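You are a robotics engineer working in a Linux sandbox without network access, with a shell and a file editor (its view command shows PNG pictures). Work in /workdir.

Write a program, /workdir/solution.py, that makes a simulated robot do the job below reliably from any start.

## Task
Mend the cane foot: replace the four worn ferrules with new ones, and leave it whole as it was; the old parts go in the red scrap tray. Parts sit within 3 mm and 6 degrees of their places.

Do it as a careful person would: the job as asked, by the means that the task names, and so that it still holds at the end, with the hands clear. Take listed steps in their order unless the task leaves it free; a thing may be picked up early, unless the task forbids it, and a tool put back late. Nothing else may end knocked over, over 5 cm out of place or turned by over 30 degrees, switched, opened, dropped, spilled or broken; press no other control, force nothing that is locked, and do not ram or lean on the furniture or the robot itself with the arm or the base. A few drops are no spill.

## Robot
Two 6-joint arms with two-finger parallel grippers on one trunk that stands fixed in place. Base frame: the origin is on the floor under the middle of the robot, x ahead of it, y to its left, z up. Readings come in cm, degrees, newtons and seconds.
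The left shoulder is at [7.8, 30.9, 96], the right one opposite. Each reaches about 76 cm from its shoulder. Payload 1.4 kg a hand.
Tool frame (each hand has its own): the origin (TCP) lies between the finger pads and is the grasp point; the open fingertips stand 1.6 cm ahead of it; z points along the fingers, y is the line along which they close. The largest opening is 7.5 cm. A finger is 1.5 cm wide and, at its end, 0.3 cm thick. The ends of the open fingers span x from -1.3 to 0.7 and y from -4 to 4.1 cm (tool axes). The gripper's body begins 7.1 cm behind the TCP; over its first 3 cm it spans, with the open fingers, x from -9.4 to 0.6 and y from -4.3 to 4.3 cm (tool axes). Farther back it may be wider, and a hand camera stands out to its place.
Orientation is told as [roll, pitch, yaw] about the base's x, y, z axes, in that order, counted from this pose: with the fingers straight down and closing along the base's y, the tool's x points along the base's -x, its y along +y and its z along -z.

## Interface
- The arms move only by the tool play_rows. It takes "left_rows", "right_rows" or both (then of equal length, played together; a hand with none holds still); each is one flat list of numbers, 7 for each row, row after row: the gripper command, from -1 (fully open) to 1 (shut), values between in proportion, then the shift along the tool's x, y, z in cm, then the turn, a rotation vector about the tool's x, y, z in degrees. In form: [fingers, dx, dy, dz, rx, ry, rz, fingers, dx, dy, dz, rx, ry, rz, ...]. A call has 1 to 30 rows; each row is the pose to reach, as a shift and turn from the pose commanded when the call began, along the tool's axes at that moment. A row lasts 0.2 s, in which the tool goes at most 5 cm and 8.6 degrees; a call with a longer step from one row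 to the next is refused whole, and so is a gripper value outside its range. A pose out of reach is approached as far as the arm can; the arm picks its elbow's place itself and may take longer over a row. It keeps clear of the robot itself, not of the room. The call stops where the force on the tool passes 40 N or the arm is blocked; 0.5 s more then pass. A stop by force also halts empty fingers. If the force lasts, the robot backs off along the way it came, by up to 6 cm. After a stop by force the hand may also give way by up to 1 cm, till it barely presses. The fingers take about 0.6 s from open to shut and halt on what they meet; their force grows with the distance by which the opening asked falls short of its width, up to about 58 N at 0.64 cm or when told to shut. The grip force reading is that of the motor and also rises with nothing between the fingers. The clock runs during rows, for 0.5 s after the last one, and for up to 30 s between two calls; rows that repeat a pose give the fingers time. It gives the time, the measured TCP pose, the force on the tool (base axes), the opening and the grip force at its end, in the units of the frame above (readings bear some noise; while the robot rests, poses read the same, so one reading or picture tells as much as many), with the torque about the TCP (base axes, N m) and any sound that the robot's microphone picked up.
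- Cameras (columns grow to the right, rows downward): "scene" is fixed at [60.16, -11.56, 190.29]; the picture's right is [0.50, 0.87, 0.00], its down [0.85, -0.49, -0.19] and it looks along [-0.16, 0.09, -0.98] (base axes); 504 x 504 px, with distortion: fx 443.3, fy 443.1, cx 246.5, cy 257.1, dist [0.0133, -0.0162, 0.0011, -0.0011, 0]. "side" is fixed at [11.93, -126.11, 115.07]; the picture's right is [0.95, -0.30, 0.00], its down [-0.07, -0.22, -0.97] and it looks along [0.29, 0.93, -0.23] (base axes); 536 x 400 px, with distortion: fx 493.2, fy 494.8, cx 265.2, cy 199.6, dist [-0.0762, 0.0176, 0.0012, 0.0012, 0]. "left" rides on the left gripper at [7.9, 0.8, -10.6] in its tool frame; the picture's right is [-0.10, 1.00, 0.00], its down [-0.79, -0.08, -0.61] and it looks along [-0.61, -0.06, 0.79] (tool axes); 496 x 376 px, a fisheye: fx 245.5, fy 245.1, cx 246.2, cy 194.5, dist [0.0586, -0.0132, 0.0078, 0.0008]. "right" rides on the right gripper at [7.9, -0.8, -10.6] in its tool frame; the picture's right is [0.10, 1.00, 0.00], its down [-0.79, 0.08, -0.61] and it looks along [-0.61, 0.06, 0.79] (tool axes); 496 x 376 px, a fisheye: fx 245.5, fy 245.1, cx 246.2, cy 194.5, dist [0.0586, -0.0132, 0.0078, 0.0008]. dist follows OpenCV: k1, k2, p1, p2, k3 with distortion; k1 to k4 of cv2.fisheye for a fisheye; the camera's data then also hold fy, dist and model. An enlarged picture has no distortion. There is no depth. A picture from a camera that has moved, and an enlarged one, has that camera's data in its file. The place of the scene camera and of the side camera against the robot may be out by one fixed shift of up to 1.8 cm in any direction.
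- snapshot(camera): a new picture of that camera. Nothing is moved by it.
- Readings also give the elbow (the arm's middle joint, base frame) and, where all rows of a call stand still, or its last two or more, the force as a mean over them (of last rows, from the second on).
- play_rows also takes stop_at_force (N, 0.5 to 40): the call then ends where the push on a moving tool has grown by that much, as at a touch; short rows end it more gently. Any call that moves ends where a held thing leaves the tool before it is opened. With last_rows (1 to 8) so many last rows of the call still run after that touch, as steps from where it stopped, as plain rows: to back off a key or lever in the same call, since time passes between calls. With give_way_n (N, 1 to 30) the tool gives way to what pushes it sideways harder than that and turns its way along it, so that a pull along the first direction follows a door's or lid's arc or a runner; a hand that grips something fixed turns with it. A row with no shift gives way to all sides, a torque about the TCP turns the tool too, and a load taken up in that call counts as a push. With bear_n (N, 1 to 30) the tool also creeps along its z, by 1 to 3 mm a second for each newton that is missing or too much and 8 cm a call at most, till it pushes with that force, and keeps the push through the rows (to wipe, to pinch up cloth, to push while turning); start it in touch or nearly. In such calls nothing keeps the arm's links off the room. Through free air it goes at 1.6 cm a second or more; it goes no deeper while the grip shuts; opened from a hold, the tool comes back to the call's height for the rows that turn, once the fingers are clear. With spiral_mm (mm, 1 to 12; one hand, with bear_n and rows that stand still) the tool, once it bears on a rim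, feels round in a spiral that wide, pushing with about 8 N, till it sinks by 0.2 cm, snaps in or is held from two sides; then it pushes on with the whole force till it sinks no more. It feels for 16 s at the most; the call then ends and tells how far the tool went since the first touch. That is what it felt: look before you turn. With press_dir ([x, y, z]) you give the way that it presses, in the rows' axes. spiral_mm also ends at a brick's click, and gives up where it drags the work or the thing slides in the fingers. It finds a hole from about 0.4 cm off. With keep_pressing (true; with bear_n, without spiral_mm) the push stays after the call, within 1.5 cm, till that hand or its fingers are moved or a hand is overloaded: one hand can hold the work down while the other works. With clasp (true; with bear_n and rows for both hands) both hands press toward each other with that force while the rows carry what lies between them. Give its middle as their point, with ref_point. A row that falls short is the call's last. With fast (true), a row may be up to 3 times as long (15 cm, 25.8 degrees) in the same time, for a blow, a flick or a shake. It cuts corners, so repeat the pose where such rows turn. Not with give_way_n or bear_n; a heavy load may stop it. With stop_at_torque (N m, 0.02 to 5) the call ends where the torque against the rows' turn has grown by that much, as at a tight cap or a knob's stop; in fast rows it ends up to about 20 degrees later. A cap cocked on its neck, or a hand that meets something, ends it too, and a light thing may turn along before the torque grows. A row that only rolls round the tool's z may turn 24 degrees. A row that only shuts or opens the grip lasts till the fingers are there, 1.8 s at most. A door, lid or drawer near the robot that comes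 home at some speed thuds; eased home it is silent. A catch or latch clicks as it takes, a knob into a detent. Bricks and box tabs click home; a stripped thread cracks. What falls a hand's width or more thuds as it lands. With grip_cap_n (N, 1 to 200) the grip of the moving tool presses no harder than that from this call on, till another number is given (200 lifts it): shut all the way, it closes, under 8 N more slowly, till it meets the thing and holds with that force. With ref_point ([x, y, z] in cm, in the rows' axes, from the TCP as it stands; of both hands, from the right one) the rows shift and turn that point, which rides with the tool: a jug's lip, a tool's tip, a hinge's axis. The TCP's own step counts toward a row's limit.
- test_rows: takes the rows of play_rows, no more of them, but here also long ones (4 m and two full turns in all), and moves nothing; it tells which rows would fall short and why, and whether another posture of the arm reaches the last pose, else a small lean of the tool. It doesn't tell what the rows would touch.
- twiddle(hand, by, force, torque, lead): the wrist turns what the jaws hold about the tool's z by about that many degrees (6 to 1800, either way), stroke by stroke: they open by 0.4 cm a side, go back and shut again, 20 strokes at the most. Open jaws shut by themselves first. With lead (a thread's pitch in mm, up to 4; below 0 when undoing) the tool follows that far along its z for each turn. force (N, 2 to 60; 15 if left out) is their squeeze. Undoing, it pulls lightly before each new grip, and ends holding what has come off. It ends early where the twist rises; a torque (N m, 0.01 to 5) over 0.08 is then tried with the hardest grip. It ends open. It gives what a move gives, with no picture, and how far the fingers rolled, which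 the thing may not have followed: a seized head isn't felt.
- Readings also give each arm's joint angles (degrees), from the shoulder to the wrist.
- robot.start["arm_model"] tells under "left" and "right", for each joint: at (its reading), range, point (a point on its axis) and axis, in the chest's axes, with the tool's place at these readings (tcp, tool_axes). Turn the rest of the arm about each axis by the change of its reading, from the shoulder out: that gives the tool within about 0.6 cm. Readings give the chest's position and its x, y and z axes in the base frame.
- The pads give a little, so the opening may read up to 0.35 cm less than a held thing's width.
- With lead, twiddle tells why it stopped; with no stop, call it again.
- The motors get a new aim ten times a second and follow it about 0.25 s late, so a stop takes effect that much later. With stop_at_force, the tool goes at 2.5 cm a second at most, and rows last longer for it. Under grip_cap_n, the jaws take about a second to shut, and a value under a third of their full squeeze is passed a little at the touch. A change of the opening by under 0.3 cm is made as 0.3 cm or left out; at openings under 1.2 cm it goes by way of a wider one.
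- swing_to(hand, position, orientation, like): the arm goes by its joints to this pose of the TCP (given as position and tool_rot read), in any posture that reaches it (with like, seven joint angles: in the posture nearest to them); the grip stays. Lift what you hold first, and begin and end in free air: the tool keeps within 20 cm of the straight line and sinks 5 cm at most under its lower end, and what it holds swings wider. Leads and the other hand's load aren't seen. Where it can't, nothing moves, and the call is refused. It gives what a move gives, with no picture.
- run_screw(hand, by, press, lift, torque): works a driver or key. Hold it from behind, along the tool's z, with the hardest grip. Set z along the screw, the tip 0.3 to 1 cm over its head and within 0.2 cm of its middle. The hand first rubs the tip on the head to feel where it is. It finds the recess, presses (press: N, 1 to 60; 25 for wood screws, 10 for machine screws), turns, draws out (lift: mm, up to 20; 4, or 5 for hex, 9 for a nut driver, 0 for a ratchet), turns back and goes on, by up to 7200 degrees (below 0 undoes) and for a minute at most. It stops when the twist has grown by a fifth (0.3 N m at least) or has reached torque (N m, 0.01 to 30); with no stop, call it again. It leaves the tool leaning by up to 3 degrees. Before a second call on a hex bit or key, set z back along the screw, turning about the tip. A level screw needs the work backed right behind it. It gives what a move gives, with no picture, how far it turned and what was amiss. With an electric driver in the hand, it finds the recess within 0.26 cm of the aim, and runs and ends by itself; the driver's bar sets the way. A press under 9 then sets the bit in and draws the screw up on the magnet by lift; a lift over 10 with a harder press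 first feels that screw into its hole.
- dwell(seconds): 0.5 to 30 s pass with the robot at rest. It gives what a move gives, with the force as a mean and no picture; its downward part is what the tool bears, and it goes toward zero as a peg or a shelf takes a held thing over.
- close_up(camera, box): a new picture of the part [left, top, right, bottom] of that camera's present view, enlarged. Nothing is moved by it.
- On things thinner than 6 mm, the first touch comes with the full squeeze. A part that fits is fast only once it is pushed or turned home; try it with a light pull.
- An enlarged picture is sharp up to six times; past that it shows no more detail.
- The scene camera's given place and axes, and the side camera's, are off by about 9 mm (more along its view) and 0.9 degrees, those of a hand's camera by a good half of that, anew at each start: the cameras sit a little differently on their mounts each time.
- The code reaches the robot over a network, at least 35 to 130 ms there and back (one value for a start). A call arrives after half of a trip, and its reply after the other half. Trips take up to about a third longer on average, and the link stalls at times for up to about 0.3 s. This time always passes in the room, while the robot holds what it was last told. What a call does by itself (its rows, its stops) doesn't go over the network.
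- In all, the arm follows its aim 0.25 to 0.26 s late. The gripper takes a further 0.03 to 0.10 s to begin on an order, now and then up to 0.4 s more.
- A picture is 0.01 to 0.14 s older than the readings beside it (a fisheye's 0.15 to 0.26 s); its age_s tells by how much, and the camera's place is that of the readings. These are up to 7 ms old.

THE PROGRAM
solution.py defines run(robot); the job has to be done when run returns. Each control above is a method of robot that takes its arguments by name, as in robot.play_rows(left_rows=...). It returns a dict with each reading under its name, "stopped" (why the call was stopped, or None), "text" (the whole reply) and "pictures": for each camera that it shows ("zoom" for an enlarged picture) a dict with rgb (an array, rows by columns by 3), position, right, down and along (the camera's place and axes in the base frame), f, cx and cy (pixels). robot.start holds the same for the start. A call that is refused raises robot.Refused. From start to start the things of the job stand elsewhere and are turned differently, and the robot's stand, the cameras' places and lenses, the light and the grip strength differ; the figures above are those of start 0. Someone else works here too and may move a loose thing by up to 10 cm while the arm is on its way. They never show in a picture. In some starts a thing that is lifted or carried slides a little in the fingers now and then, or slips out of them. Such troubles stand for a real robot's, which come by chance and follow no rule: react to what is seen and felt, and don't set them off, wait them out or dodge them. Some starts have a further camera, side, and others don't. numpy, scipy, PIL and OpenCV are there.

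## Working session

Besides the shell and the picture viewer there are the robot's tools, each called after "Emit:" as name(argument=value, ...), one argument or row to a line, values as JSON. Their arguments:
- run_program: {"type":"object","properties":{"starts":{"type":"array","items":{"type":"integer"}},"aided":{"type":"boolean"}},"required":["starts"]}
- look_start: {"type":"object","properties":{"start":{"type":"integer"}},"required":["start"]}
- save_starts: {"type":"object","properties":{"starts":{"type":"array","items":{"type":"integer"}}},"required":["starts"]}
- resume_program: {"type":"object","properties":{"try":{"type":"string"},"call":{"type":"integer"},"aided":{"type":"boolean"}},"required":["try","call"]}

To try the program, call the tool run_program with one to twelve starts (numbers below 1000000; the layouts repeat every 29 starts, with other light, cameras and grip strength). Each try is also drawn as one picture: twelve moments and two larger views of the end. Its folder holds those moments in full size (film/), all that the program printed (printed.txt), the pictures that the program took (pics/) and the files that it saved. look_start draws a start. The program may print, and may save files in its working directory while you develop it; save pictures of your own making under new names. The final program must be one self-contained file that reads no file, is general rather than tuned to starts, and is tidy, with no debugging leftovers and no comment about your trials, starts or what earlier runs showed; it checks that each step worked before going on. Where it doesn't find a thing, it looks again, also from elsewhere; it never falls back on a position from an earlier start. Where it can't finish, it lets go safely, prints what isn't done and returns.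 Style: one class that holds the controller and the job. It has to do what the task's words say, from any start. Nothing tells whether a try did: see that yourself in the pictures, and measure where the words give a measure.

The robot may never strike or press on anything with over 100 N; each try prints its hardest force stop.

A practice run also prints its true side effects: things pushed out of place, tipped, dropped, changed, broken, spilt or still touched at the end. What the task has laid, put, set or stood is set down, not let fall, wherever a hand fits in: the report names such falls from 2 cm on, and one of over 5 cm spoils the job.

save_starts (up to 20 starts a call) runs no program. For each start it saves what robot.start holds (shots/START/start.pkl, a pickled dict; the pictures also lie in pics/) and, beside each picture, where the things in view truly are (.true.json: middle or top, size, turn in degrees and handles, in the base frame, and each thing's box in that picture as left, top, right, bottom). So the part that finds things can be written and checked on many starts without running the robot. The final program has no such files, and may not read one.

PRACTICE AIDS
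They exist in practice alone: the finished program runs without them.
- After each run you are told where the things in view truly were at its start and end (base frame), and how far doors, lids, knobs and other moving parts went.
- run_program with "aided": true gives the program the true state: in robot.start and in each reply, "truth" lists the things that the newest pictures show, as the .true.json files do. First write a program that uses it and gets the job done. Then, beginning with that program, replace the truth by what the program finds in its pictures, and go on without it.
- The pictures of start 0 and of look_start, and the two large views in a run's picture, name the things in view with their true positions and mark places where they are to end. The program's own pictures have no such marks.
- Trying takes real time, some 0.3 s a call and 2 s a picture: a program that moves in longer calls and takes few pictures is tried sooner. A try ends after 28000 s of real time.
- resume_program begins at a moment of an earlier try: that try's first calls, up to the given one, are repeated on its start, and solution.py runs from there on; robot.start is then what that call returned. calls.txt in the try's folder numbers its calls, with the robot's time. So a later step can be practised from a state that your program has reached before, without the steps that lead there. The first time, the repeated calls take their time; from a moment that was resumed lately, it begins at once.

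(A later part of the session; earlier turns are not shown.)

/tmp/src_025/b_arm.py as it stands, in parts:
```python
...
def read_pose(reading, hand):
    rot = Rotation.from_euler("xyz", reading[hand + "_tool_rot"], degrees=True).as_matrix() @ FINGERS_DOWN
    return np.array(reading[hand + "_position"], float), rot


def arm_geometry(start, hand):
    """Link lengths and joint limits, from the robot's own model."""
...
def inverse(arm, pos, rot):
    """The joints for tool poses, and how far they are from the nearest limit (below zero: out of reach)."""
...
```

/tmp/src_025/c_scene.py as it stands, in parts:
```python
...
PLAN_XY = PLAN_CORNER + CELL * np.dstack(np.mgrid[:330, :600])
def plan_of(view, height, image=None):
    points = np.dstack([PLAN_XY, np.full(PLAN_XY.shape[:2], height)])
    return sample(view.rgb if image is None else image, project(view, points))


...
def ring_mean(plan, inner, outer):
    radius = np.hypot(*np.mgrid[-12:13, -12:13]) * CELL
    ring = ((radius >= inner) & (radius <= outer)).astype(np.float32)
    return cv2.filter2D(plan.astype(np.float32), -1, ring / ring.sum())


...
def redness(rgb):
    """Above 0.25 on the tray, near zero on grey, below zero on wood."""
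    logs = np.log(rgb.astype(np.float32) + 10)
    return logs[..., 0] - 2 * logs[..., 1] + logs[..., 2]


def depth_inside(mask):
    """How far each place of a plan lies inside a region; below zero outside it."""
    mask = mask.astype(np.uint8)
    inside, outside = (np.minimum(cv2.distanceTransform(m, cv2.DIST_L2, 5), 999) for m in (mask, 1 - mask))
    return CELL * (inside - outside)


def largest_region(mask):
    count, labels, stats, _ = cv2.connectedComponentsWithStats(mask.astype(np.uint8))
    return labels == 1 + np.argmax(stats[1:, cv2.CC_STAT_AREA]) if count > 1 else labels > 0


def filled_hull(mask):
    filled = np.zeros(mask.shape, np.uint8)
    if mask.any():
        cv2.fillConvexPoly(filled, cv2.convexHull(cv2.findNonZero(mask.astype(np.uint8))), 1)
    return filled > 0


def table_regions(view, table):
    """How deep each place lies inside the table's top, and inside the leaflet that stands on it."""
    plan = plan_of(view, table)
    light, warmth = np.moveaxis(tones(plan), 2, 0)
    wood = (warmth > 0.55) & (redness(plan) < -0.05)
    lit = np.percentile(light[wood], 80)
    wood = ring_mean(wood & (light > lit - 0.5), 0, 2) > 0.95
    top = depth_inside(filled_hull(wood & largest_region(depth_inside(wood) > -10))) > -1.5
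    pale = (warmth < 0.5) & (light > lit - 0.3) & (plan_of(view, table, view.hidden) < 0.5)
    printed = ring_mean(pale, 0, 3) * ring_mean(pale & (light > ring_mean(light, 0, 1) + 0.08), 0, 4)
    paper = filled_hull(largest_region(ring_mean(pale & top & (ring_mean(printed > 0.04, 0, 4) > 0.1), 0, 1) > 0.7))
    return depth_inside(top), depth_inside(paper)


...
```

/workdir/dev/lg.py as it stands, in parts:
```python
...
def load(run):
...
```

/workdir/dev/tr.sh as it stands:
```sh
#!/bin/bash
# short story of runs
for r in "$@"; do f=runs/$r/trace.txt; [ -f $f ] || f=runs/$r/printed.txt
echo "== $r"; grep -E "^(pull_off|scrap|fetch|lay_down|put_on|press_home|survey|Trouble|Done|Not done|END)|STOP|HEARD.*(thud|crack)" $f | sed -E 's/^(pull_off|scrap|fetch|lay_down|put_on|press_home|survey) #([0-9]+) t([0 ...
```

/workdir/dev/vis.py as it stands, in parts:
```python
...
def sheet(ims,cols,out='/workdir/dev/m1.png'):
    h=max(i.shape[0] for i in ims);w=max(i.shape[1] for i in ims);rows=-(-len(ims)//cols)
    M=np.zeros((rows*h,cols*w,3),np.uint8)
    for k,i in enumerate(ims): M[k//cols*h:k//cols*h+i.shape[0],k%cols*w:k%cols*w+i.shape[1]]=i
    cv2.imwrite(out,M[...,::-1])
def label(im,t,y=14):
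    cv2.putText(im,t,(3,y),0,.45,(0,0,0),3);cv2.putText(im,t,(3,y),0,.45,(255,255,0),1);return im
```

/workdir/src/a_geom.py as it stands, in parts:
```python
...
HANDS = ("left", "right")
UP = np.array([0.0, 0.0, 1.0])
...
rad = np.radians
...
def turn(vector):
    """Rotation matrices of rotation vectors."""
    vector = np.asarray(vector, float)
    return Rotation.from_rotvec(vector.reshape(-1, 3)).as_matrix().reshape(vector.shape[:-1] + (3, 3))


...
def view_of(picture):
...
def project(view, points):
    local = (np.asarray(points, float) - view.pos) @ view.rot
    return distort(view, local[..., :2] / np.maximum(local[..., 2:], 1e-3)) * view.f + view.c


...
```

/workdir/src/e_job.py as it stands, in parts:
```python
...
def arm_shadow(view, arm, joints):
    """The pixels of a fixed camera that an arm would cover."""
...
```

```bash
cd /workdir && dev/tr.sh 026_start44 026_start57 026_start33 026_start43 026_start54 026_start47 026_start41 026_start50
```

```text
== 026_start44
pull#14 STOP 16 (left hand): the arm was blocked ['heard: pop'] scrap#17 pull#29 STOP 31 (left hand): the arm was blocked [] STOP 33 (left hand): the arm was blocked [] scrap#36 survey#41 pull#65 scrap#67 lay#67 HEARD 70 None ['heard: thud, thud'] HEARD 71 None ['heard: thud'] pull#77 scrap#79 lay#79 HEARD 82 None ['heard: thud, thud'] HEARD 83 None ['heard: thud, thud'] survey#83 fetch#147 Trouble: a ferrule is not where it was seen survey#153 fetch#217 Trouble: a ferrule is not where it was seen survey#223 fetch#278 Trouble: a ferrule is not where it was seen survey#284 fetch#344 Trouble: a ferrule is not where it was seen survey#350 fetch#407 put_on#414 press#430 fetch#439 STOP 441 (left hand): the arm was blocked (arm near the robot's body) [] Trouble: the left arm was (left hand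): the arm was blocked (arm near the robot's body) survey#443 fetch#502 Trouble: no way to pick up a ferrule survey#503 fetch#565 Trouble: a ferrule is not where it was seen survey#571 fetch#634 lay#641 fetch#646 put_on#652 press#687 fetch#696 Trouble: no way to pick up a ferrule survey#698 fetch#754 Trouble: a ferrule is not where it was seen survey#760 fetch#816 put_on#823 press#835 STOP 844 (left hand): the arm was blocked ['heard: snap'] fetch#846 STOP 848 (left hand): the arm was blocked (arm near the robot's body) [] Trouble: the left arm was (left hand): the arm was blocked (arm near the robot's body) END calls 849 t 1103 cpu 430 wall 2917 
== 026_start57
pull#18 STOP 20 (right hand): the arm was blocked [] STOP 22 (right hand): the arm was blocked [] scrap#25 pull#35 scrap#38 pull#48 scrap#51 survey#56 pull#68 scrap#71 Trouble: something holds the right arm back survey#79 fetch#86 lay#92 fetch#96 put_on#102 press#115 fetch#124 put_on#130 press#146 fetch#155 put_on#162 press#175 fetch#185 lay#192 fetch#196 put_on#203 press#217 survey#226 Not done: 0 new ferrules are not fitted, 1 worn ones not scrapped. END calls 229 t 465 cpu 53 wall 1292 
== 026_start33
pull#13 scrap#15 pull#26 STOP 28 (left hand): the arm was blocked [] STOP 30 (left hand): the arm was blocked ['heard: pop'] scrap#31 pull#41 scrap#43 pull#53 scrap#55 survey#60 fetch#68 Trouble: the left hand shut on 0.0 cm, which is no ferrule survey#78 fetch#86 lay#94 fetch#99 put_on#107 press#146 fetch#156 put_on#164 press#179 fetch#190 put_on#198 press#214 Trouble: the left hand doesn't get over a ferrule survey#221 press#226 fetch#237 put_on#246 press#258 STOP 266 (left hand): the arm was blocked ['heard: snap'] survey#268 Done: four new ferrules are fitted, and the worn ones are in the scrap tray. END calls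 272 t 503 cpu 61 wall 1467 
== 026_start43
Trouble: the right hand doesn't get over a ferrule survey#15 pull#25 scrap#27 pull#37 scrap#40 pull#50 scrap#52 pull#62 scrap#64 survey#69 fetch#74 lay#80 fetch#84 put_on#92 press#102 fetch#112 lay#120 fetch#124 put_on#132 press#144 fetch#155 lay#164 fetch#168 put_on#177 press#189 fetch#198 lay#206 fetch#211 put_on#219 press#233 survey#242 Done: four new ferrules are fitted, and the worn ones are in the scrap tray. END calls 244 t 501 cpu 49 wall 1329 
== 026_start54
pull#13 STOP 16 (right hand): the arm was blocked [] scrap#19 pull#30 scrap#32 pull#43 STOP 45 (right hand): the arm was blocked [] STOP 47 (right hand): the arm was blocked ['heard: pop'] scrap#48 pull#58 scrap#60 survey#65 fetch#71 lay#79 fetch#83 put_on#91 press#104 fetch#113 lay#121 fetch#125 put_on#132 press#153 fetch#162 lay#169 fetch#173 put_on#181 Trouble: a ferrule has shifted in the fingers lay#216 survey#221 fetch#226 put_on#232 press#244 fetch#253 lay#261 fetch#266 put_on#274 press#288 survey#297 Done: four new ferrules are fitted, and the worn ones are in the scrap tray. END calls 300 t 602 cpu 59 wall 1529 
== 026_start47
pull#13 scrap#15 pull#25 scrap#27 pull#37 scrap#39 pull#49 scrap#51 survey#56 fetch#62 lay#68 fetch#72 put_on#79 Trouble: the ferrule in the hand is not to be seen lay#96 survey#101 fetch#108 put_on#114 press#128 fetch#138 lay#145 survey#149 fetch#155 put_on#161 press#177 fetch#187 lay#194 fetch#198 put_on#209 press#228 fetch#238 lay#245 fetch#249 put_on#256 press#268 STOP 278 (right hand): the arm was blocked ['heard: snap'] survey#280 Done: four new ferrules are fitted, and the worn ones are in the scrap tray. END calls 283 t 562 cpu 69 wall 1460 
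== 026_start41
pull#14 scrap#16 pull#26 scrap#28 pull#38 STOP 40 (right hand): the arm was blocked ['heard: pop'] scrap#41 pull#51 scrap#53 survey#58 fetch#66 lay#73 fetch#77 put_on#84 press#98 fetch#107 lay#114 fetch#118 put_on#126 press#138 fetch#147 STOP 156 (left hand): the held thing left the tool [] Trouble: the left arm was (left hand): the held thing left the tool survey#160 fetch#166 lay#172 survey#176 fetch#183 put_on#190 press#211 fetch#221 lay#228 fetch#233 put_on#242 press#256 survey#267 Done: four new ferrules are fitted, and the worn ones are in the scrap tray. END calls 271 t 551 cpu 63 wall 1423 
== 026_start50
pull#13 scrap#15 pull#25 scrap#27 pull#37 scrap#39 pull#49 scrap#51 survey#56 fetch#65 lay#71 fetch#75 put_on#83 press#92 fetch#101 lay#108 fetch#112 put_on#119 press#133 fetch#142 lay#149 fetch#153 put_on#161 press#179 STOP 189 (right hand): the arm was blocked [] STOP 193 (right hand): the arm was blocked [] pull#195 Trouble: a new ferrule doesn't hold on its leg lay#199 survey#203 fetch#210 put_on#216 press#227 fetch#236 lay#245 fetch#249 put_on#256 press#268 STOP 277 (right hand): the arm was blocked ['heard: snap'] survey#279 Done: four new ferrules are fitted, and the worn ones are in the scrap tray. END calls 283 t 562 cpu 66 wall 1563 
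```

View /workdir/runs/026_start44/film.png

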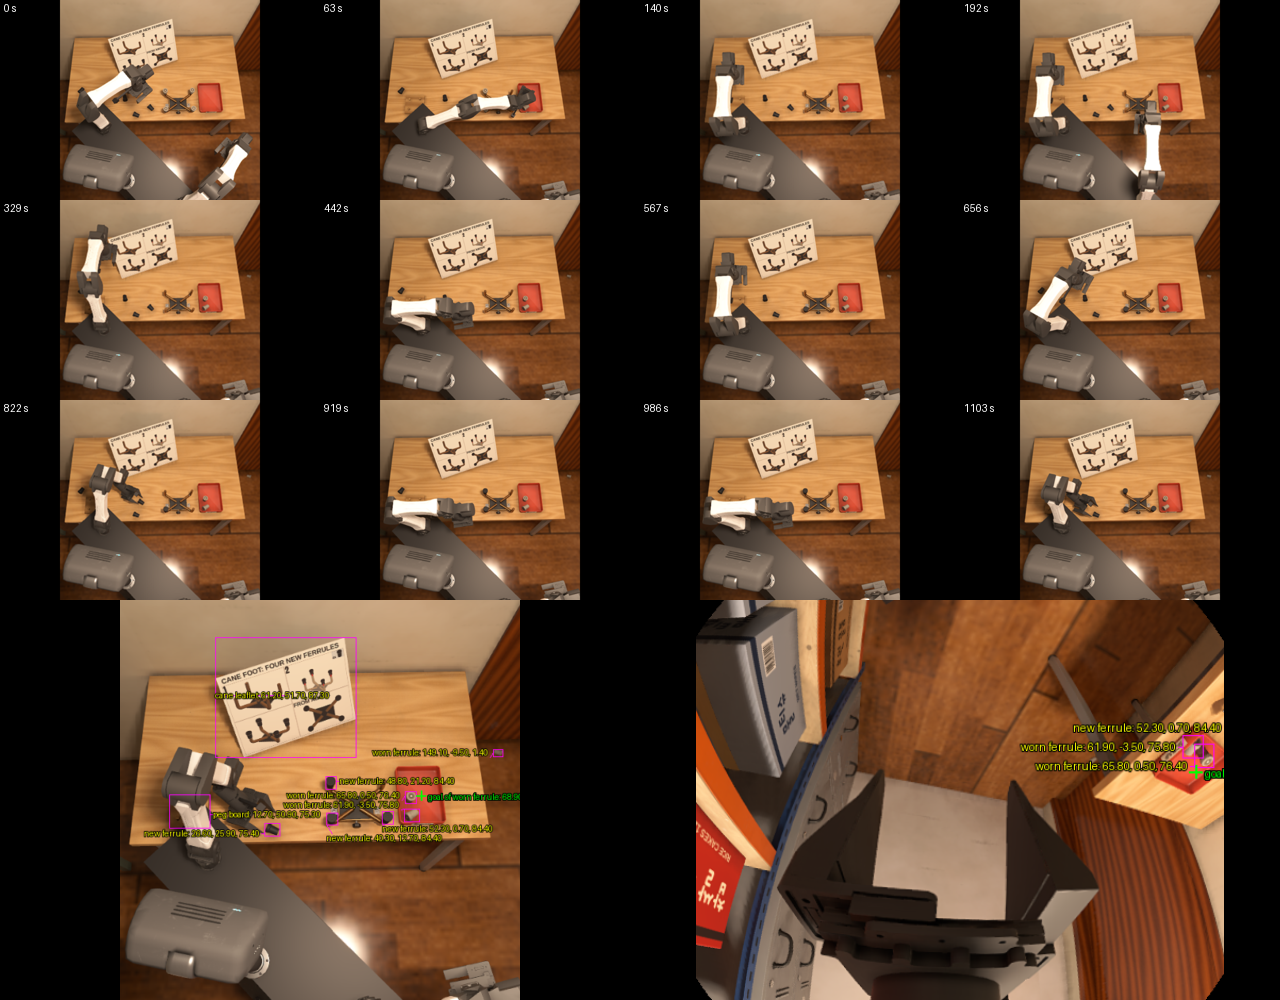

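```bash
cd /workdir && sed -n '/^pull_off #65/,/^fetch #147/p' runs/026_start44/trace.txt | cut -c1-220 | head -60; cat dev/lg.py; ls runs/026_start44 runs/026_start44/pics | head -30; ls shots
```

```text
pull_off #65 t98 [48.61 21.65 84.24] [-0.11  0.    1.27]
      HEARD 66 None ['heard: pop']
    66 t100 l at [50.28 20.9  90.36] t 16 az -8 miss [-0.15  0.   -0.  ] F [-1.6, 0.8, 2.2] w 3.07 touch
    67 t102 l at [48.46 21.26 91.71] t 10 az -8 miss [-0.07 -0.18  0.13] F [-8.1, 1.7, -1.4] w 3.07 touch
scrap #67 t102
lay_down #67 t102
    68 t107 l at [40.06  2.1  79.95] t 3 az -9 miss [-0.42  0.1  -0.31] F [-5.2, 5.0, 1.4] w 3.07
    69 t108 l at [40.78  1.71 77.39] t 4 az -9 miss [ 0.3  -0.29  0.33] F [-1.1, 1.6, 1.6] w 3.07 touch
      HEARD 70 None ['heard: thud, thud']
      HEARD 71 None ['heard: thud']
    71 t111 l at [40.74  1.79 83.06] t 4 az -8 miss [-0.08  0.09 -0.27] F [-0.3, 1.3, -3.2] w 4.19
seize #71 t111 [40.24 13.05 84.24]
    72 t114 l at [40.23 13.17 90.69] t 12 az -30 miss [ 0.31 -0.06  0.23] F [1.0, -0.7, 2.5] w 7.47
      fit#73 ferrule 0.83 at [40.18 12.95 84.21] d [-0.07 -0.09 -0.03] axis [0.06 0.02 1.  ]
    74 t116 l at [40.15 13.16 88.65] t 10 az -30 miss [ 0.22 -0.01  0.21] F [1.2, 0.8, 3.4] w 4.77
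    75 t118 l at [39.88 13.14 88.45] t 10 az -30 miss [-0.05 -0.03  0.01] F [-1.6, 1.6, 2.2] w 4.77
    76 t120 l at [39.97 13.06 85.6 ] t 10 az -30 miss [ 0.04 -0.11  0.16] F [0.1, 0.2, 2.8] w 4.77 touch
pull_off #77 t122 [40.24 13.05 84.24] [-0.11  0.    1.27]
      HEARD 78 None ['heard: pop']
    78 t124 l at [41.64 12.12 89.16] t 16 az -30 miss [ 0.02  0.04 -0.06] F [1.3, 0.6, 3.4] w 3.07 touch
    79 t126 l at [39.9  13.11 91.24] t 9 az -30 miss [-0.03  0.01 -0.17] F [-5.6, 3.8, -1.5] w 3.07 touch
scrap #79 t126
lay_down #79 t126
    80 t130 l at [46.63 -4.33 80.26] t 23 az -27 miss [-0.16  0.09  0.1 ] F [-7.1, 7.5, 1.2] w 3.07
    81 t132 l at [46.89 -4.57 77.23] t 23 az -27 miss [ 0.1  -0.15  0.27] F [-0.3, 0.6, 2.5] w 3.07 touch
      HEARD 82 None ['heard: thud, thud']
      HEARD 83 None ['heard: thud, thud']
    83 t135 l at [46.88 -4.42 82.81] t 23 az -27 miss [-0.03  0.15 -0.33] F [-1.0, 2.4, -3.6] w 4.15
survey #83 t135
    84 t140 l at [ 21.31  45.28 103.16] t 19 az 45 miss [ 0.01 -0.02  0.6 ] F [3.0, 0.9, 3.4] w 4.15
      tray#85 namespace(pos=array([68.85, -0.05, 73.84]), yaw=np.float64(0.7896357611738303), share=0.8972477064220183)
      loose#86 0.95 at [29.06 39.94 75.08] d [ 0.06 -0.06 -0.26] axis [-0.54 -0.83  0.15]
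      loose#87 0.95 at [26.29 26.12 75.04] d [ 0.29 -0.55 -0.3 ] axis [-0.37  0.92  0.13]
      loose#88 0.92 at [36.39 22.74 75.19] d [ 0.06 -0.59 -0.16] axis [0.01 0.99 0.12]
      loose#89 0.95 at [66.16  1.14 75.32] d [ 0.16 -0.19 -0.02] axis [0. 0. 1.]
      loose#90 0.44 at [15.   45.78 75.2 ] d [ 0.   -0.56 -0.15] axis [-0.1  -0.98  0.14]
      loose#91 0.98 at [62.13 -2.97 75.38] d [ 0.8  -0.64  0.03] axis [-0.97  0.18  0.16]
      loose#92 0.39 at [ 64.14 -19.04  75.38] d [ 0.14 -0.04  0.03] axis [-0.96  0.24  0.14]
      loose#92 0.36 at [ 61.93 -18.75  75.4 ] d [-0.07 -1.09  0.06] axis [ 0.99 -0.04  0.14]
      loose#93 0.59 at [ 51.77 -17.12  75.36] d [ 0.1  -0.45  0.02] axis [0.01 0.01 1.  ]
      loose#94 0.43 at [39.74 52.06 75.55] d [1.41 0.06 0.21] axis [-0.9   0.42  0.14]
      loose#95 0.38 at [71.48 37.65 75.54] d [0.48 0.32 0.19] axis [-0.88  0.45  0.15]
      loose#96 0.37 at [60.89 42.42 75.56] d [0.23 0.42 0.22] axis [ 0.91 -0.39  0.14]
      loose#97 0.95 at [29.02 39.84 75.36] d [1.68 1.5  0.01] axis [-0.54 -0.83  0.16]
      loose#98 0.40 at [74.5  36.82 75.54] d [-0.16  1.48  0.2 ] axis [ 0.76 -0.63  0.15]
      loose#99 0.95 at [29.09 40.02 74.84] d [-1.57 -1.65 -0.5 ] axis [-0.55 -0.83  0.12]
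    100 t154 l at [ 22.55  15.74 102.16] t 17 az -41 miss [-0.03 -0.33 -0.4 ] F [2.2, 0.9, 1.8] w 4.15
      tray#101 namespace(pos=array([68.63, -0.3 , 73.84]), yaw=np.float64(0.8019279644715849), share=0.911275415896488)
      loose#102 0.95 at [12.02 64.91 75.06] d [-0.98 -0.09 -0.28] axis [-0.94 -0.31  0.16]
      loose#103 0.39 at [ 64.06 -19.    75.35] d [ 0.06 -0.    0.  ] axis [-0.95  0.27  0.14]
      loose#104 0.59 at [ 51.77 -17.11  75.37] d [ 0.1  -0.44  0.03] axis [0.02 0.   1.  ]
      loose#105 0.35 at [ 62.48 -17.81  75.4 ] d [ 0.48 -0.14  0.06] axis [ 0.59 -0.79  0.15]
      loose#106 0.42 at [39.73 52.07 75.55] d [1.4  0.07 0.2 ] axis [-0.9   0.42  0.13]
      loose#107 0.38 at [71.46 37.67 75.54] d [0.46 0.34 0.19] axis [-0.88  0.46  0.14]
      loose#108 0.81 at [ 3.83 65.13 75.26] d [-0.17 -0.21 -0.08] axis [ 0.37 -0.79  0.48]
      loose#109 0.40 at [61.13 42.4  75.52] d [0.47 0.4  0.18] axis [ 0.92 -0.36  0.14]
      loose#110 0.44 at [74.25 36.4  75.45] d [-0.42  1.07  0.1 ] axis [-0.8   0.57 -0.21]
    111 t163 l at [ 26.79  35.86 102.93] t 19 az 17 miss [-0.12  0.27  0.37] F [0.9, -1.1, -1.4] w 4.15
      tray#112 namespace(pos=array([68.71, -0.17, 73.84]), yaw=np.float64(0.792744873854701), share=0.8976234003656307)
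      loose#113 0.39 at [ 64.14 -19.04  75.35] d [ 0.14 -0.04  0.01] axis [-0.96  0.25  0.14]
import sys,pickle,glob
sys.path.insert(0,'/workdir/src');sys.path.insert(0,'/workdir/dev')
from e_job import *
import e_job
from vis import draw,sheet,label
def load(run):
    L=pickle.load(open(f'/workdir/runs/{run}/log.pkl','rb'))
    V={};files=sorted((f for f in glob.glob(f'/workdir/runs/{run}/pics/*.png') if '/000_' not in f),key=lambda f:int(f.split('/')[-1].split('_')[0]))
    for e in L:
        if e[0]=='view':
            d=dict(e[2]);d['rgb']=cv2.imread(files[len(V)])[...,::-1].copy();d['hidden']=cv2.imdecode(d['hidden'],0).astype(np.float32);d['slopes']={}
            V[e[1]]=Record(**d,joints=e[3],truth=e[4])
    F=[Record(n=e[1],kind=e[2],args=e[3],**e[4]) for e in L if e[0]=='fit']
    P=[e for e in L if e[0]=='play']
    return V,F,P
def outline_of(f): return FERRULE_OUTLINE if f.kind=='ferrule' else ROD_OUTLINE
def show(V,F,ns,size=320,gamma=.7,plain=False):
    ims=[]
    for n in ns:
        v=V[n];fs=[f for f in F if f.n==n]
        im=draw(v,[] if plain else [(outline_of(f),f.pos,f.rot,(0,255,0) if f.kind=='ferrule' else (0,255,255)) for f in fs],size/v.rgb.shape[1],gamma)
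        ims.append(label(im,f'{n} '+' '.join(f'{f.score:.2f}' for f in fs)))
    return ims
if __name__=='__main__':
    ims=[];size=int(sys.argv[2])
    for a in sys.argv[3:]:
        if '_' in a: V,F,P=load(a)
        else: ims+=show(V,F,[abs(int(a))],size,plain=a[0]=='-')
    sheet(ims,int(sys.argv[1]))
runs/026_start44:
calls.txt
film
film.png
log.pkl
pics
printed.txt
solution.py
trace.txt

runs/026_start44/pics:
000_left.json
000_left.png
000_right.json
000_right.png
000_scene.json
000_scene.png
000_side.json
000_side.png
003_scene.json
003_scene.png
004_zoom.json
004_zoom.png
006_zoom.json
006_zoom.png
008_zoom.json
008_zoom.png
011_zoom.json
011_zoom.png
023_scene.json
0
1
10
11
12
13
14
15
16
17
18
19
2
20
21
22
23
24
25
26
27
28
29
3
30
31
32
33
34
35
36
37
38
39
4
5
6
7
8
9
```

Emit:
save_starts(
  starts=[40,41,42,43,44,45,46,47,48,49,50,51,52,53,54,55,56,57,58,59],
)

```text
shots/40: start.pkl, pics/000_scene.true.json, pics/000_right.true.json, pics/000_left.true.json, pics/000_side.true.json
shots/41: start.pkl, pics/000_scene.true.json, pics/000_right.true.json, pics/000_left.true.json, pics/000_side.true.json
shots/42: start.pkl, pics/000_scene.true.json, pics/000_right.true.json, pics/000_left.true.json, pics/000_side.true.json
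shots/43: start.pkl, pics/000_scene.true.json, pics/000_right.true.json, pics/000_left.true.json, pics/000_side.true.json
shots/44: start.pkl, pics/000_scene.true.json, pics/000_right.true.json, pics/000_left.true.json, pics/000_side.true.json
shots/45: start.pkl, pics/000_scene.true.json, pics/000_right.true.json, pics/000_left.true.json, pics/000_side.true.json
shots/46: start.pkl, pics/000_scene.true.json, pics/000_right.true.json, pics/000_left.true.json, pics/000_side.true.json
shots/47: start.pkl, pics/000_scene.true.json, pics/000_right.true.json, pics/000_left.true.json, pics/000_side.true.json
shots/48: start.pkl, pics/000_scene.true.json, pics/000_right.true.json, pics/000_left.true.json, pics/000_side.true.json
shots/49: start.pkl, pics/000_scene.true.json, pics/000_right.true.json, pics/000_left.true.json, pics/000_side.true.json
shots/50: start.pkl, pics/000_scene.true.json, pics/000_right.true.json, pics/000_left.true.json, pics/000_side.true.json
shots/51: start.pkl, pics/000_scene.true.json, pics/000_right.true.json, pics/000_left.true.json, pics/000_side.true.json
shots/52: start.pkl, pics/000_scene.true.json, pics/000_right.true.json, pics/000_left.true.json, pics/000_side.true.json
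shots/53: start.pkl, pics/000_scene.true.json, pics/000_right.true.json, pics/000_left.true.json, pics/000_side.true.json
shots/54: start.pkl, pics/000_scene.true.json, pics/000_right.true.json, pics/000_left.true.json, pics/000_side.true.json
shots/55: start.pkl, pics/000_scene.true.json, pics/000_right.true.json, pics/000_left.true.json, pics/000_side.true.json
shots/56: start.pkl, pics/000_scene.true.json, pics/000_right.true.json, pics/000_left.true.json, pics/000_side.true.json
shots/57: start.pkl, pics/000_scene.true.json, pics/000_right.true.json, pics/000_left.true.json, pics/000_side.true.json
shots/58: start.pkl, pics/000_scene.true.json, pics/000_right.true.json, pics/000_left.true.json, pics/000_side.true.json
shots/59: start.pkl, pics/000_scene.true.json, pics/000_right.true.json, pics/000_left.true.json, pics/000_side.true.json
```

Emit:
save_starts(
  starts=[1004,1019,1033,1048,1062,1077,1091,1106,1001,1030,1059,1088,1117,1146,1175,1204,1000,1029,1058,1087],
)

```text
shots/1004: start.pkl, pics/000_scene.true.json, pics/000_right.true.json, pics/000_left.true.json, pics/000_side.true.json
shots/1019: start.pkl, pics/000_scene.true.json, pics/000_right.true.json, pics/000_left.true.json, pics/000_side.true.json
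shots/1033: start.pkl, pics/000_scene.true.json, pics/000_right.true.json, pics/000_left.true.json, pics/000_side.true.json
shots/1048: start.pkl, pics/000_scene.true.json, pics/000_right.true.json, pics/000_left.true.json, pics/000_side.true.json
shots/1062: start.pkl, pics/000_scene.true.json, pics/000_right.true.json, pics/000_left.true.json, pics/000_side.true.json
shots/1077: start.pkl, pics/000_scene.true.json, pics/000_right.true.json, pics/000_left.true.json, pics/000_side.true.json
shots/1091: start.pkl, pics/000_scene.true.json, pics/000_right.true.json, pics/000_left.true.json, pics/000_side.true.json
shots/1106: start.pkl, pics/000_scene.true.json, pics/000_right.true.json, pics/000_left.true.json, pics/000_side.true.json
shots/1001: start.pkl, pics/000_scene.true.json, pics/000_right.true.json, pics/000_left.true.json, pics/000_side.true.json
shots/1030: start.pkl, pics/000_scene.true.json, pics/000_right.true.json, pics/000_left.true.json, pics/000_side.true.json
shots/1059: start.pkl, pics/000_scene.true.json, pics/000_right.true.json, pics/000_left.true.json, pics/000_side.true.json
shots/1088: start.pkl, pics/000_scene.true.json, pics/000_right.true.json, pics/000_left.true.json, pics/000_side.true.json
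shots/1117: start.pkl, pics/000_scene.true.json, pics/000_right.true.json, pics/000_left.true.json, pics/000_side.true.json
shots/1146: start.pkl, pics/000_scene.true.json, pics/000_right.true.json, pics/000_left.true.json, pics/000_side.true.json
shots/1175: start.pkl, pics/000_scene.true.json, pics/000_right.true.json, pics/000_left.true.json, pics/000_side.true.json
shots/1204: start.pkl, pics/000_scene.true.json, pics/000_right.true.json, pics/000_left.true.json, pics/000_side.true.json
shots/1000: start.pkl, pics/000_scene.true.json, pics/000_right.true.json, pics/000_left.true.json, pics/000_side.true.json
shots/1029: start.pkl, pics/000_scene.true.json, pics/000_right.true.json, pics/000_left.true.json, pics/000_side.true.json
shots/1058: start.pkl, pics/000_scene.true.json, pics/000_right.true.json, pics/000_left.true.json, pics/000_side.true.json
shots/1087: start.pkl, pics/000_scene.true.json, pics/000_right.true.json, pics/000_left.true.json, pics/000_side.true.json
```

```bash
cd /workdir && cat dev/vis.py dev/sum.py && cat > dev/t8.py <<'EOF'
"""sheet of the table maps of saved starts"""
import sys,pickle,os
sys.path.insert(0,'src');sys.path.insert(0,'dev')
from e_job import *
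from vis import sheet,label
def scene(n):
    d=pickle.load(open(f'shots/{n}/start.pkl','rb'));return view_of(d['pictures']['scene']),d
def overlay(v,top,paper,size=250):
    im=v.rgb.copy()
    for m,c in ((top>0,(0,255,0)),(paper>0,(0,120,255))):
        for cn in cv2.findContours(m.astype(np.uint8),cv2.RETR_LIST,cv2.CHAIN_APPROX_NONE)[0]:
            xy=PLAN_XY[cn[:,0,1],cn[:,0,0]]
            cv2.polylines(im,[project(v,np.c_[xy,np.full(len(xy),74.)]).astype(np.int32)],True,c,2)
    return cv2.resize(im,(size,size),interpolation=cv2.INTER_AREA)
if __name__=='__main__':
    ims=[]
    for n in map(int,sys.argv[3:]):
        v,d=scene(n)
        ims.append(label(overlay(v,*table_regions(v,74.),int(sys.argv[2])),f'{n} ({n%29})'))
    sheet(ims,int(sys.argv[1]))
EOF
python dev/t8.py 8 220 $(seq 40 59) 1004 1019 1033 1048 1062 1077 1091 1106 1001 1030 1059 1088 1117 1146 1175 1204 1000 1029 1058 1087
```

```text
import sys,pickle,time
sys.path.insert(0,'/workdir/src')
from a_geom import *
np.set_printoptions(suppress=True,linewidth=200,precision=2)
def draw(view,items,scale=1,gamma=.7,crop=None):
    im=(255*(view.rgb/255.)**gamma).astype(np.uint8)
    im=cv2.resize(im,None,fx=scale,fy=scale,interpolation=cv2.INTER_CUBIC)
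    for o,pos,rot,col in items:
        P,n=o(view,pos,rot)
        for u in (project(view,P)+.5)*scale-.5: cv2.circle(im,tuple(int(round(v*8)) for v in np.clip(u,-1e4,1e4)),8,col,-1,cv2.LINE_AA,3)
    if crop: im=im[int(crop[1]*scale):int(crop[3]*scale),int(crop[0]*scale):int(crop[2]*scale)]
    return im
def sheet(ims,cols,out='/workdir/dev/m1.png'):
    h=max(i.shape[0] for i in ims);w=max(i.shape[1] for i in ims);rows=-(-len(ims)//cols)
    M=np.zeros((rows*h,cols*w,3),np.uint8)
    for k,i in enumerate(ims): M[k//cols*h:k//cols*h+i.shape[0],k%cols*w:k%cols*w+i.shape[1]]=i
    cv2.imwrite(out,M[...,::-1])
def label(im,t,y=14):
    cv2.putText(im,t,(3,y),0,.45,(0,0,0),3);cv2.putText(im,t,(3,y),0,.45,(255,255,0),1);return im
import json,pickle,glob,numpy as np,sys
def truth(s):
    th={}
    for f in glob.glob(f'/workdir/shots/{s}/pics/*.true.json'):
        for t in json.load(open(f))['things']:
            th[(t['name'],tuple(t.get('centre',t.get('top'))))]=t
    return [th[k] for k in sorted(th)]
if __name__=='__main__':
  for s in range(int(sys.argv[1]),int(sys.argv[2])):
    d=pickle.load(open(f'shots/{s}/start.pkl','rb'))
    T=truth(s)
    w=[t for t in T if t['name']=='worn ferrule']
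    print(s,'side' in d['pictures'],'cane',np.mean([t['centre'] for t in w],0).round(1),len(w),w[0]['yaw'],'tray',[(t['top'],t['yaw']) for t in T if t['name']=='red scrap tray'],'peg',[t['centre'][:2] for t in T if t['name']=='peg board'])
    print('     ',[(*t['centre'],t['tilt']) for t in T if t['name']=='new ferrule'], [t['name'] for t in T if t['name'] not in('new ferrule','worn ferrule','red scrap tray','scrap tray','peg board')])
```

View /workdir/dev/m1.png

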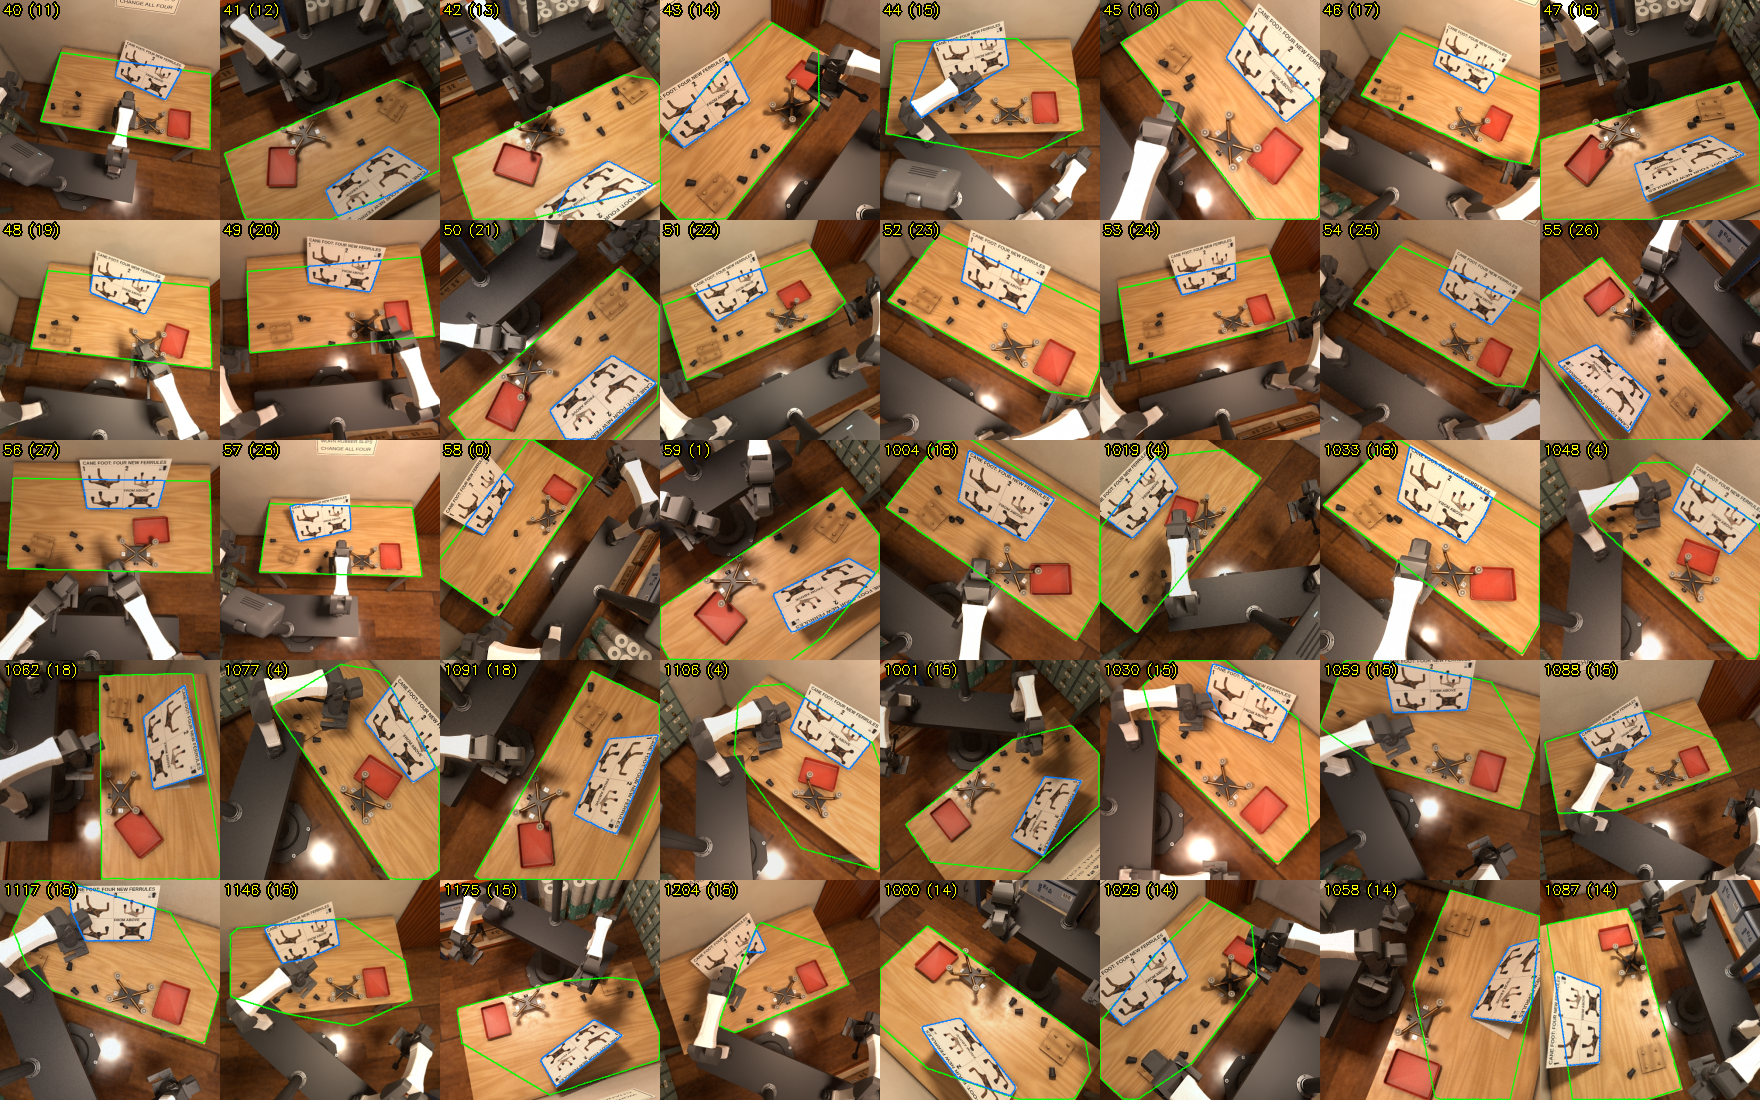

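Emit:
save_starts(
  starts=[2000,2001,2002,2003,2004,2005,2006,2007,2008,2009,2010,2011,2012,2013,2014,2015,2016,2017,2018,2019],
)

```text
shots/2000: start.pkl, pics/000_scene.true.json, pics/000_right.true.json, pics/000_left.true.json, pics/000_side.true.json
shots/2001: start.pkl, pics/000_scene.true.json, pics/000_right.true.json, pics/000_left.true.json, pics/000_side.true.json
shots/2002: start.pkl, pics/000_scene.true.json, pics/000_right.true.json, pics/000_left.true.json, pics/000_side.true.json
shots/2003: start.pkl, pics/000_scene.true.json, pics/000_right.true.json, pics/000_left.true.json, pics/000_side.true.json
shots/2004: start.pkl, pics/000_scene.true.json, pics/000_right.true.json, pics/000_left.true.json, pics/000_side.true.json
shots/2005: start.pkl, pics/000_scene.true.json, pics/000_right.true.json, pics/000_left.true.json, pics/000_side.true.json
shots/2006: start.pkl, pics/000_scene.true.json, pics/000_right.true.json, pics/000_left.true.json, pics/000_side.true.json
shots/2007: start.pkl, pics/000_scene.true.json, pics/000_right.true.json, pics/000_left.true.json, pics/000_side.true.json
shots/2008: start.pkl, pics/000_scene.true.json, pics/000_right.true.json, pics/000_left.true.json, pics/000_side.true.json
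shots/2009: start.pkl, pics/000_scene.true.json, pics/000_right.true.json, pics/000_left.true.json, pics/000_side.true.json
shots/2010: start.pkl, pics/000_scene.true.json, pics/000_right.true.json, pics/000_left.true.json, pics/000_side.true.json
shots/2011: start.pkl, pics/000_scene.true.json, pics/000_right.true.json, pics/000_left.true.json, pics/000_side.true.json
shots/2012: start.pkl, pics/000_scene.true.json, pics/000_right.true.json, pics/000_left.true.json, pics/000_side.true.json
shots/2013: start.pkl, pics/000_scene.true.json, pics/000_right.true.json, pics/000_left.true.json, pics/000_side.true.json
shots/2014: start.pkl, pics/000_scene.true.json, pics/000_right.true.json, pics/000_left.true.json, pics/000_side.true.json
shots/2015: start.pkl, pics/000_scene.true.json, pics/000_right.true.json, pics/000_left.true.json, pics/000_side.true.json
shots/2016: start.pkl, pics/000_scene.true.json, pics/000_right.true.json, pics/000_left.true.json, pics/000_side.true.json
shots/2017: start.pkl, pics/000_scene.true.json, pics/000_right.true.json, pics/000_left.true.json, pics/000_side.true.json
shots/2018: start.pkl, pics/000_scene.true.json, pics/000_right.true.json, pics/000_left.true.json, pics/000_side.true.json
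shots/2019: start.pkl, pics/000_scene.true.json, pics/000_right.true.json, pics/000_left.true.json, pics/000_side.true.json
```

Emit:
save_starts(
  starts=[2020,2021,2022,2023,2024,2025,2026,2027,2028,2029,2030,2031,2032,2033,2034,2035,2036,2037,2038,2039],
)

```text
shots/2020: start.pkl, pics/000_scene.true.json, pics/000_right.true.json, pics/000_left.true.json, pics/000_side.true.json
shots/2021: start.pkl, pics/000_scene.true.json, pics/000_right.true.json, pics/000_left.true.json, pics/000_side.true.json
shots/2022: start.pkl, pics/000_scene.true.json, pics/000_right.true.json, pics/000_left.true.json, pics/000_side.true.json
shots/2023: start.pkl, pics/000_scene.true.json, pics/000_right.true.json, pics/000_left.true.json, pics/000_side.true.json
shots/2024: start.pkl, pics/000_scene.true.json, pics/000_right.true.json, pics/000_left.true.json, pics/000_side.true.json
shots/2025: start.pkl, pics/000_scene.true.json, pics/000_right.true.json, pics/000_left.true.json, pics/000_side.true.json
shots/2026: start.pkl, pics/000_scene.true.json, pics/000_right.true.json, pics/000_left.true.json, pics/000_side.true.json
shots/2027: start.pkl, pics/000_scene.true.json, pics/000_right.true.json, pics/000_left.true.json, pics/000_side.true.json
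shots/2028: start.pkl, pics/000_scene.true.json, pics/000_right.true.json, pics/000_left.true.json, pics/000_side.true.json
shots/2029: start.pkl, pics/000_scene.true.json, pics/000_right.true.json, pics/000_left.true.json, pics/000_side.true.json
shots/2030: start.pkl, pics/000_scene.true.json, pics/000_right.true.json, pics/000_left.true.json, pics/000_side.true.json
shots/2031: start.pkl, pics/000_scene.true.json, pics/000_right.true.json, pics/000_left.true.json, pics/000_side.true.json
shots/2032: start.pkl, pics/000_scene.true.json, pics/000_right.true.json, pics/000_left.true.json, pics/000_side.true.json
shots/2033: start.pkl, pics/000_scene.true.json, pics/000_right.true.json, pics/000_left.true.json, pics/000_side.true.json
shots/2034: start.pkl, pics/000_scene.true.json, pics/000_right.true.json, pics/000_left.true.json, pics/000_side.true.json
shots/2035: start.pkl, pics/000_scene.true.json, pics/000_right.true.json, pics/000_left.true.json, pics/000_side.true.json
shots/2036: start.pkl, pics/000_scene.true.json, pics/000_right.true.json, pics/000_left.true.json, pics/000_side.true.json
shots/2037: start.pkl, pics/000_scene.true.json, pics/000_right.true.json, pics/000_left.true.json, pics/000_side.true.json
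shots/2038: start.pkl, pics/000_scene.true.json, pics/000_right.true.json, pics/000_left.true.json, pics/000_side.true.json
shots/2039: start.pkl, pics/000_scene.true.json, pics/000_right.true.json, pics/000_left.true.json, pics/000_side.true.json
```

Emit:
save_starts(
  starts=[2040,2041,2042,2043,2044,2045,2046,2047,2048,2049,2050,2051,2052,2053,2054,2055,2056,2057,2058,2059],
)

```text
shots/2040: start.pkl, pics/000_scene.true.json, pics/000_right.true.json, pics/000_left.true.json, pics/000_side.true.json
shots/2041: start.pkl, pics/000_scene.true.json, pics/000_right.true.json, pics/000_left.true.json, pics/000_side.true.json
shots/2042: start.pkl, pics/000_scene.true.json, pics/000_right.true.json, pics/000_left.true.json, pics/000_side.true.json
shots/2043: start.pkl, pics/000_scene.true.json, pics/000_right.true.json, pics/000_left.true.json, pics/000_side.true.json
shots/2044: start.pkl, pics/000_scene.true.json, pics/000_right.true.json, pics/000_left.true.json, pics/000_side.true.json
shots/2045: start.pkl, pics/000_scene.true.json, pics/000_right.true.json, pics/000_left.true.json, pics/000_side.true.json
shots/2046: start.pkl, pics/000_scene.true.json, pics/000_right.true.json, pics/000_left.true.json, pics/000_side.true.json
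shots/2047: start.pkl, pics/000_scene.true.json, pics/000_right.true.json, pics/000_left.true.json, pics/000_side.true.json
shots/2048: start.pkl, pics/000_scene.true.json, pics/000_right.true.json, pics/000_left.true.json, pics/000_side.true.json
shots/2049: start.pkl, pics/000_scene.true.json, pics/000_right.true.json, pics/000_left.true.json, pics/000_side.true.json
shots/2050: start.pkl, pics/000_scene.true.json, pics/000_right.true.json, pics/000_left.true.json, pics/000_side.true.json
shots/2051: start.pkl, pics/000_scene.true.json, pics/000_right.true.json, pics/000_left.true.json, pics/000_side.true.json
shots/2052: start.pkl, pics/000_scene.true.json, pics/000_right.true.json, pics/000_left.true.json, pics/000_side.true.json
shots/2053: start.pkl, pics/000_scene.true.json, pics/000_right.true.json, pics/000_left.true.json, pics/000_side.true.json
shots/2054: start.pkl, pics/000_scene.true.json, pics/000_right.true.json, pics/000_left.true.json, pics/000_side.true.json
shots/2055: start.pkl, pics/000_scene.true.json, pics/000_right.true.json, pics/000_left.true.json, pics/000_side.true.json
shots/2056: start.pkl, pics/000_scene.true.json, pics/000_right.true.json, pics/000_left.true.json, pics/000_side.true.json
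shots/2057: start.pkl, pics/000_scene.true.json, pics/000_right.true.json, pics/000_left.true.json, pics/000_side.true.json
shots/2058: start.pkl, pics/000_scene.true.json, pics/000_right.true.json, pics/000_left.true.json, pics/000_side.true.json
shots/2059: start.pkl, pics/000_scene.true.json, pics/000_right.true.json, pics/000_left.true.json, pics/000_side.true.json
```

Emit:
save_starts(
  starts=[2060,2061,2062,2063,2064,2065,2066,2067,2068,2069,2070,2071,2072,2073,2074,2075,2076,2077,2078,2079],
)

```text
shots/2060: start.pkl, pics/000_scene.true.json, pics/000_right.true.json, pics/000_left.true.json, pics/000_side.true.json
shots/2061: start.pkl, pics/000_scene.true.json, pics/000_right.true.json, pics/000_left.true.json, pics/000_side.true.json
shots/2062: start.pkl, pics/000_scene.true.json, pics/000_right.true.json, pics/000_left.true.json, pics/000_side.true.json
shots/2063: start.pkl, pics/000_scene.true.json, pics/000_right.true.json, pics/000_left.true.json, pics/000_side.true.json
shots/2064: start.pkl, pics/000_scene.true.json, pics/000_right.true.json, pics/000_left.true.json, pics/000_side.true.json
shots/2065: start.pkl, pics/000_scene.true.json, pics/000_right.true.json, pics/000_left.true.json, pics/000_side.true.json
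shots/2066: start.pkl, pics/000_scene.true.json, pics/000_right.true.json, pics/000_left.true.json, pics/000_side.true.json
shots/2067: start.pkl, pics/000_scene.true.json, pics/000_right.true.json, pics/000_left.true.json, pics/000_side.true.json
shots/2068: start.pkl, pics/000_scene.true.json, pics/000_right.true.json, pics/000_left.true.json, pics/000_side.true.json
shots/2069: start.pkl, pics/000_scene.true.json, pics/000_right.true.json, pics/000_left.true.json, pics/000_side.true.json
shots/2070: start.pkl, pics/000_scene.true.json, pics/000_right.true.json, pics/000_left.true.json, pics/000_side.true.json
shots/2071: start.pkl, pics/000_scene.true.json, pics/000_right.true.json, pics/000_left.true.json, pics/000_side.true.json
shots/2072: start.pkl, pics/000_scene.true.json, pics/000_right.true.json, pics/000_left.true.json, pics/000_side.true.json
shots/2073: start.pkl, pics/000_scene.true.json, pics/000_right.true.json, pics/000_left.true.json, pics/000_side.true.json
shots/2074: start.pkl, pics/000_scene.true.json, pics/000_right.true.json, pics/000_left.true.json, pics/000_side.true.json
shots/2075: start.pkl, pics/000_scene.true.json, pics/000_right.true.json, pics/000_left.true.json, pics/000_side.true.json
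shots/2076: start.pkl, pics/000_scene.true.json, pics/000_right.true.json, pics/000_left.true.json, pics/000_side.true.json
shots/2077: start.pkl, pics/000_scene.true.json, pics/000_right.true.json, pics/000_left.true.json, pics/000_side.true.json
shots/2078: start.pkl, pics/000_scene.true.json, pics/000_right.true.json, pics/000_left.true.json, pics/000_side.true.json
shots/2079: start.pkl, pics/000_scene.true.json, pics/000_right.true.json, pics/000_left.true.json, pics/000_side.true.json
```

```bash
cd /workdir && python - <<'EOF'
def sub(path, old, new, count=1):
    s = open(path).read()
    assert s.count(old) == count, (path, old, s.count(old))
    open(path, 'w').write(s.replace(old, new))
p='src/c_scene.py'
sub(p, '''def table_regions(view, table):''', '''def best_rectangle(evidence):
    """How deep each place of a plan lies inside the rectangle that takes in the most evidence."""
    places, values = PLAN_XY[::3, ::3].reshape(-1, 2), evidence[::3, ::3].ravel()
    middle, fits = np.median(places[values > 0.5], axis=0), []
    for yaw in rad(np.arange(0, 90, 1)):
        axes = turn(yaw * UP)[:2, :2]
        cells, bounds = ((places - middle) @ axes + 250).astype(int), np.array([[235, 235], [265, 265]])
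        for k in (0, 1, 0, 1):
            band = (cells[:, 1 - k] >= bounds[0, 1 - k]) & (cells[:, 1 - k] < bounds[1, 1 - k])
            sums = np.r_[0, np.cumsum(np.bincount(cells[:, k], values * band))]
            high = np.argmax(sums - np.minimum.accumulate(sums))
            bounds[:, k] = high - np.argmin(sums[high::-1]), high
        fits.append((np.ptp(sums[bounds[:, 1]]), axes, bounds - 250))
    _, axes, (low, high) = max(fits, key=lambda fit: fit[0])
    local = (PLAN_XY - middle) @ axes
    return np.minimum(local - low, high - local).min(axis=2)


def table_regions(view, table):''')
sub(p, '''    wood = ring_mean(wood & (light > lit - 0.5), 0, 2) > 0.95
    top = depth_inside(filled_hull(wood & largest_region(depth_inside(wood) > -10))) > -1.5
    pale = (warmth < 0.5) & (light > lit - 0.3) & (plan_of(view, table, view.hidden) < 0.5)
''', '''    seen = plan_of(view, table, 1 - view.hidden) > 0.5
    top = best_rectangle(np.where(seen, np.where(light > lit - 0.5, wood, -1.0 * (redness(plan) < 0.25)), 0) - 0.03)
    pale = (warmth < 0.5) & (light > lit - 0.3) & seen
''')
sub(p, '''ring_mean(pale & top & (ring''', '''ring_mean(pale & (top > 0) & (ring''')
sub(p, '''    return depth_inside(top), depth_inside(paper)''', '''    return top, depth_inside(paper)''')
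s=open('dev/t8.py').read()
s=s.replace("    d=pickle.load(open(f'shots/{n}/start.pkl','rb'));return view_of(d['pictures']['scene']),d","""    d=pickle.load(open(f'shots/{n}/start.pkl','rb'));v=view_of(d['pictures']['scene'])
    for h in HANDS:
        arm=arm_geometry(d,h);arm.opening,arm.hold=7.5,None
        v.hidden=np.maximum(v.hidden,arm_shadow(v,arm,inverse(arm,*read_pose(d,h))[0]))
    return v,d""")
open('dev/t8.py','w').write(s)
EOF
time python dev/t8.py 10 180 44 1106 1146 1058 1029 1204 1175 1030 1077 43 $(seq 2000 2049)
```

```text
real	0m7.434s
user	0m7.050s
sys	0m0.615s
```

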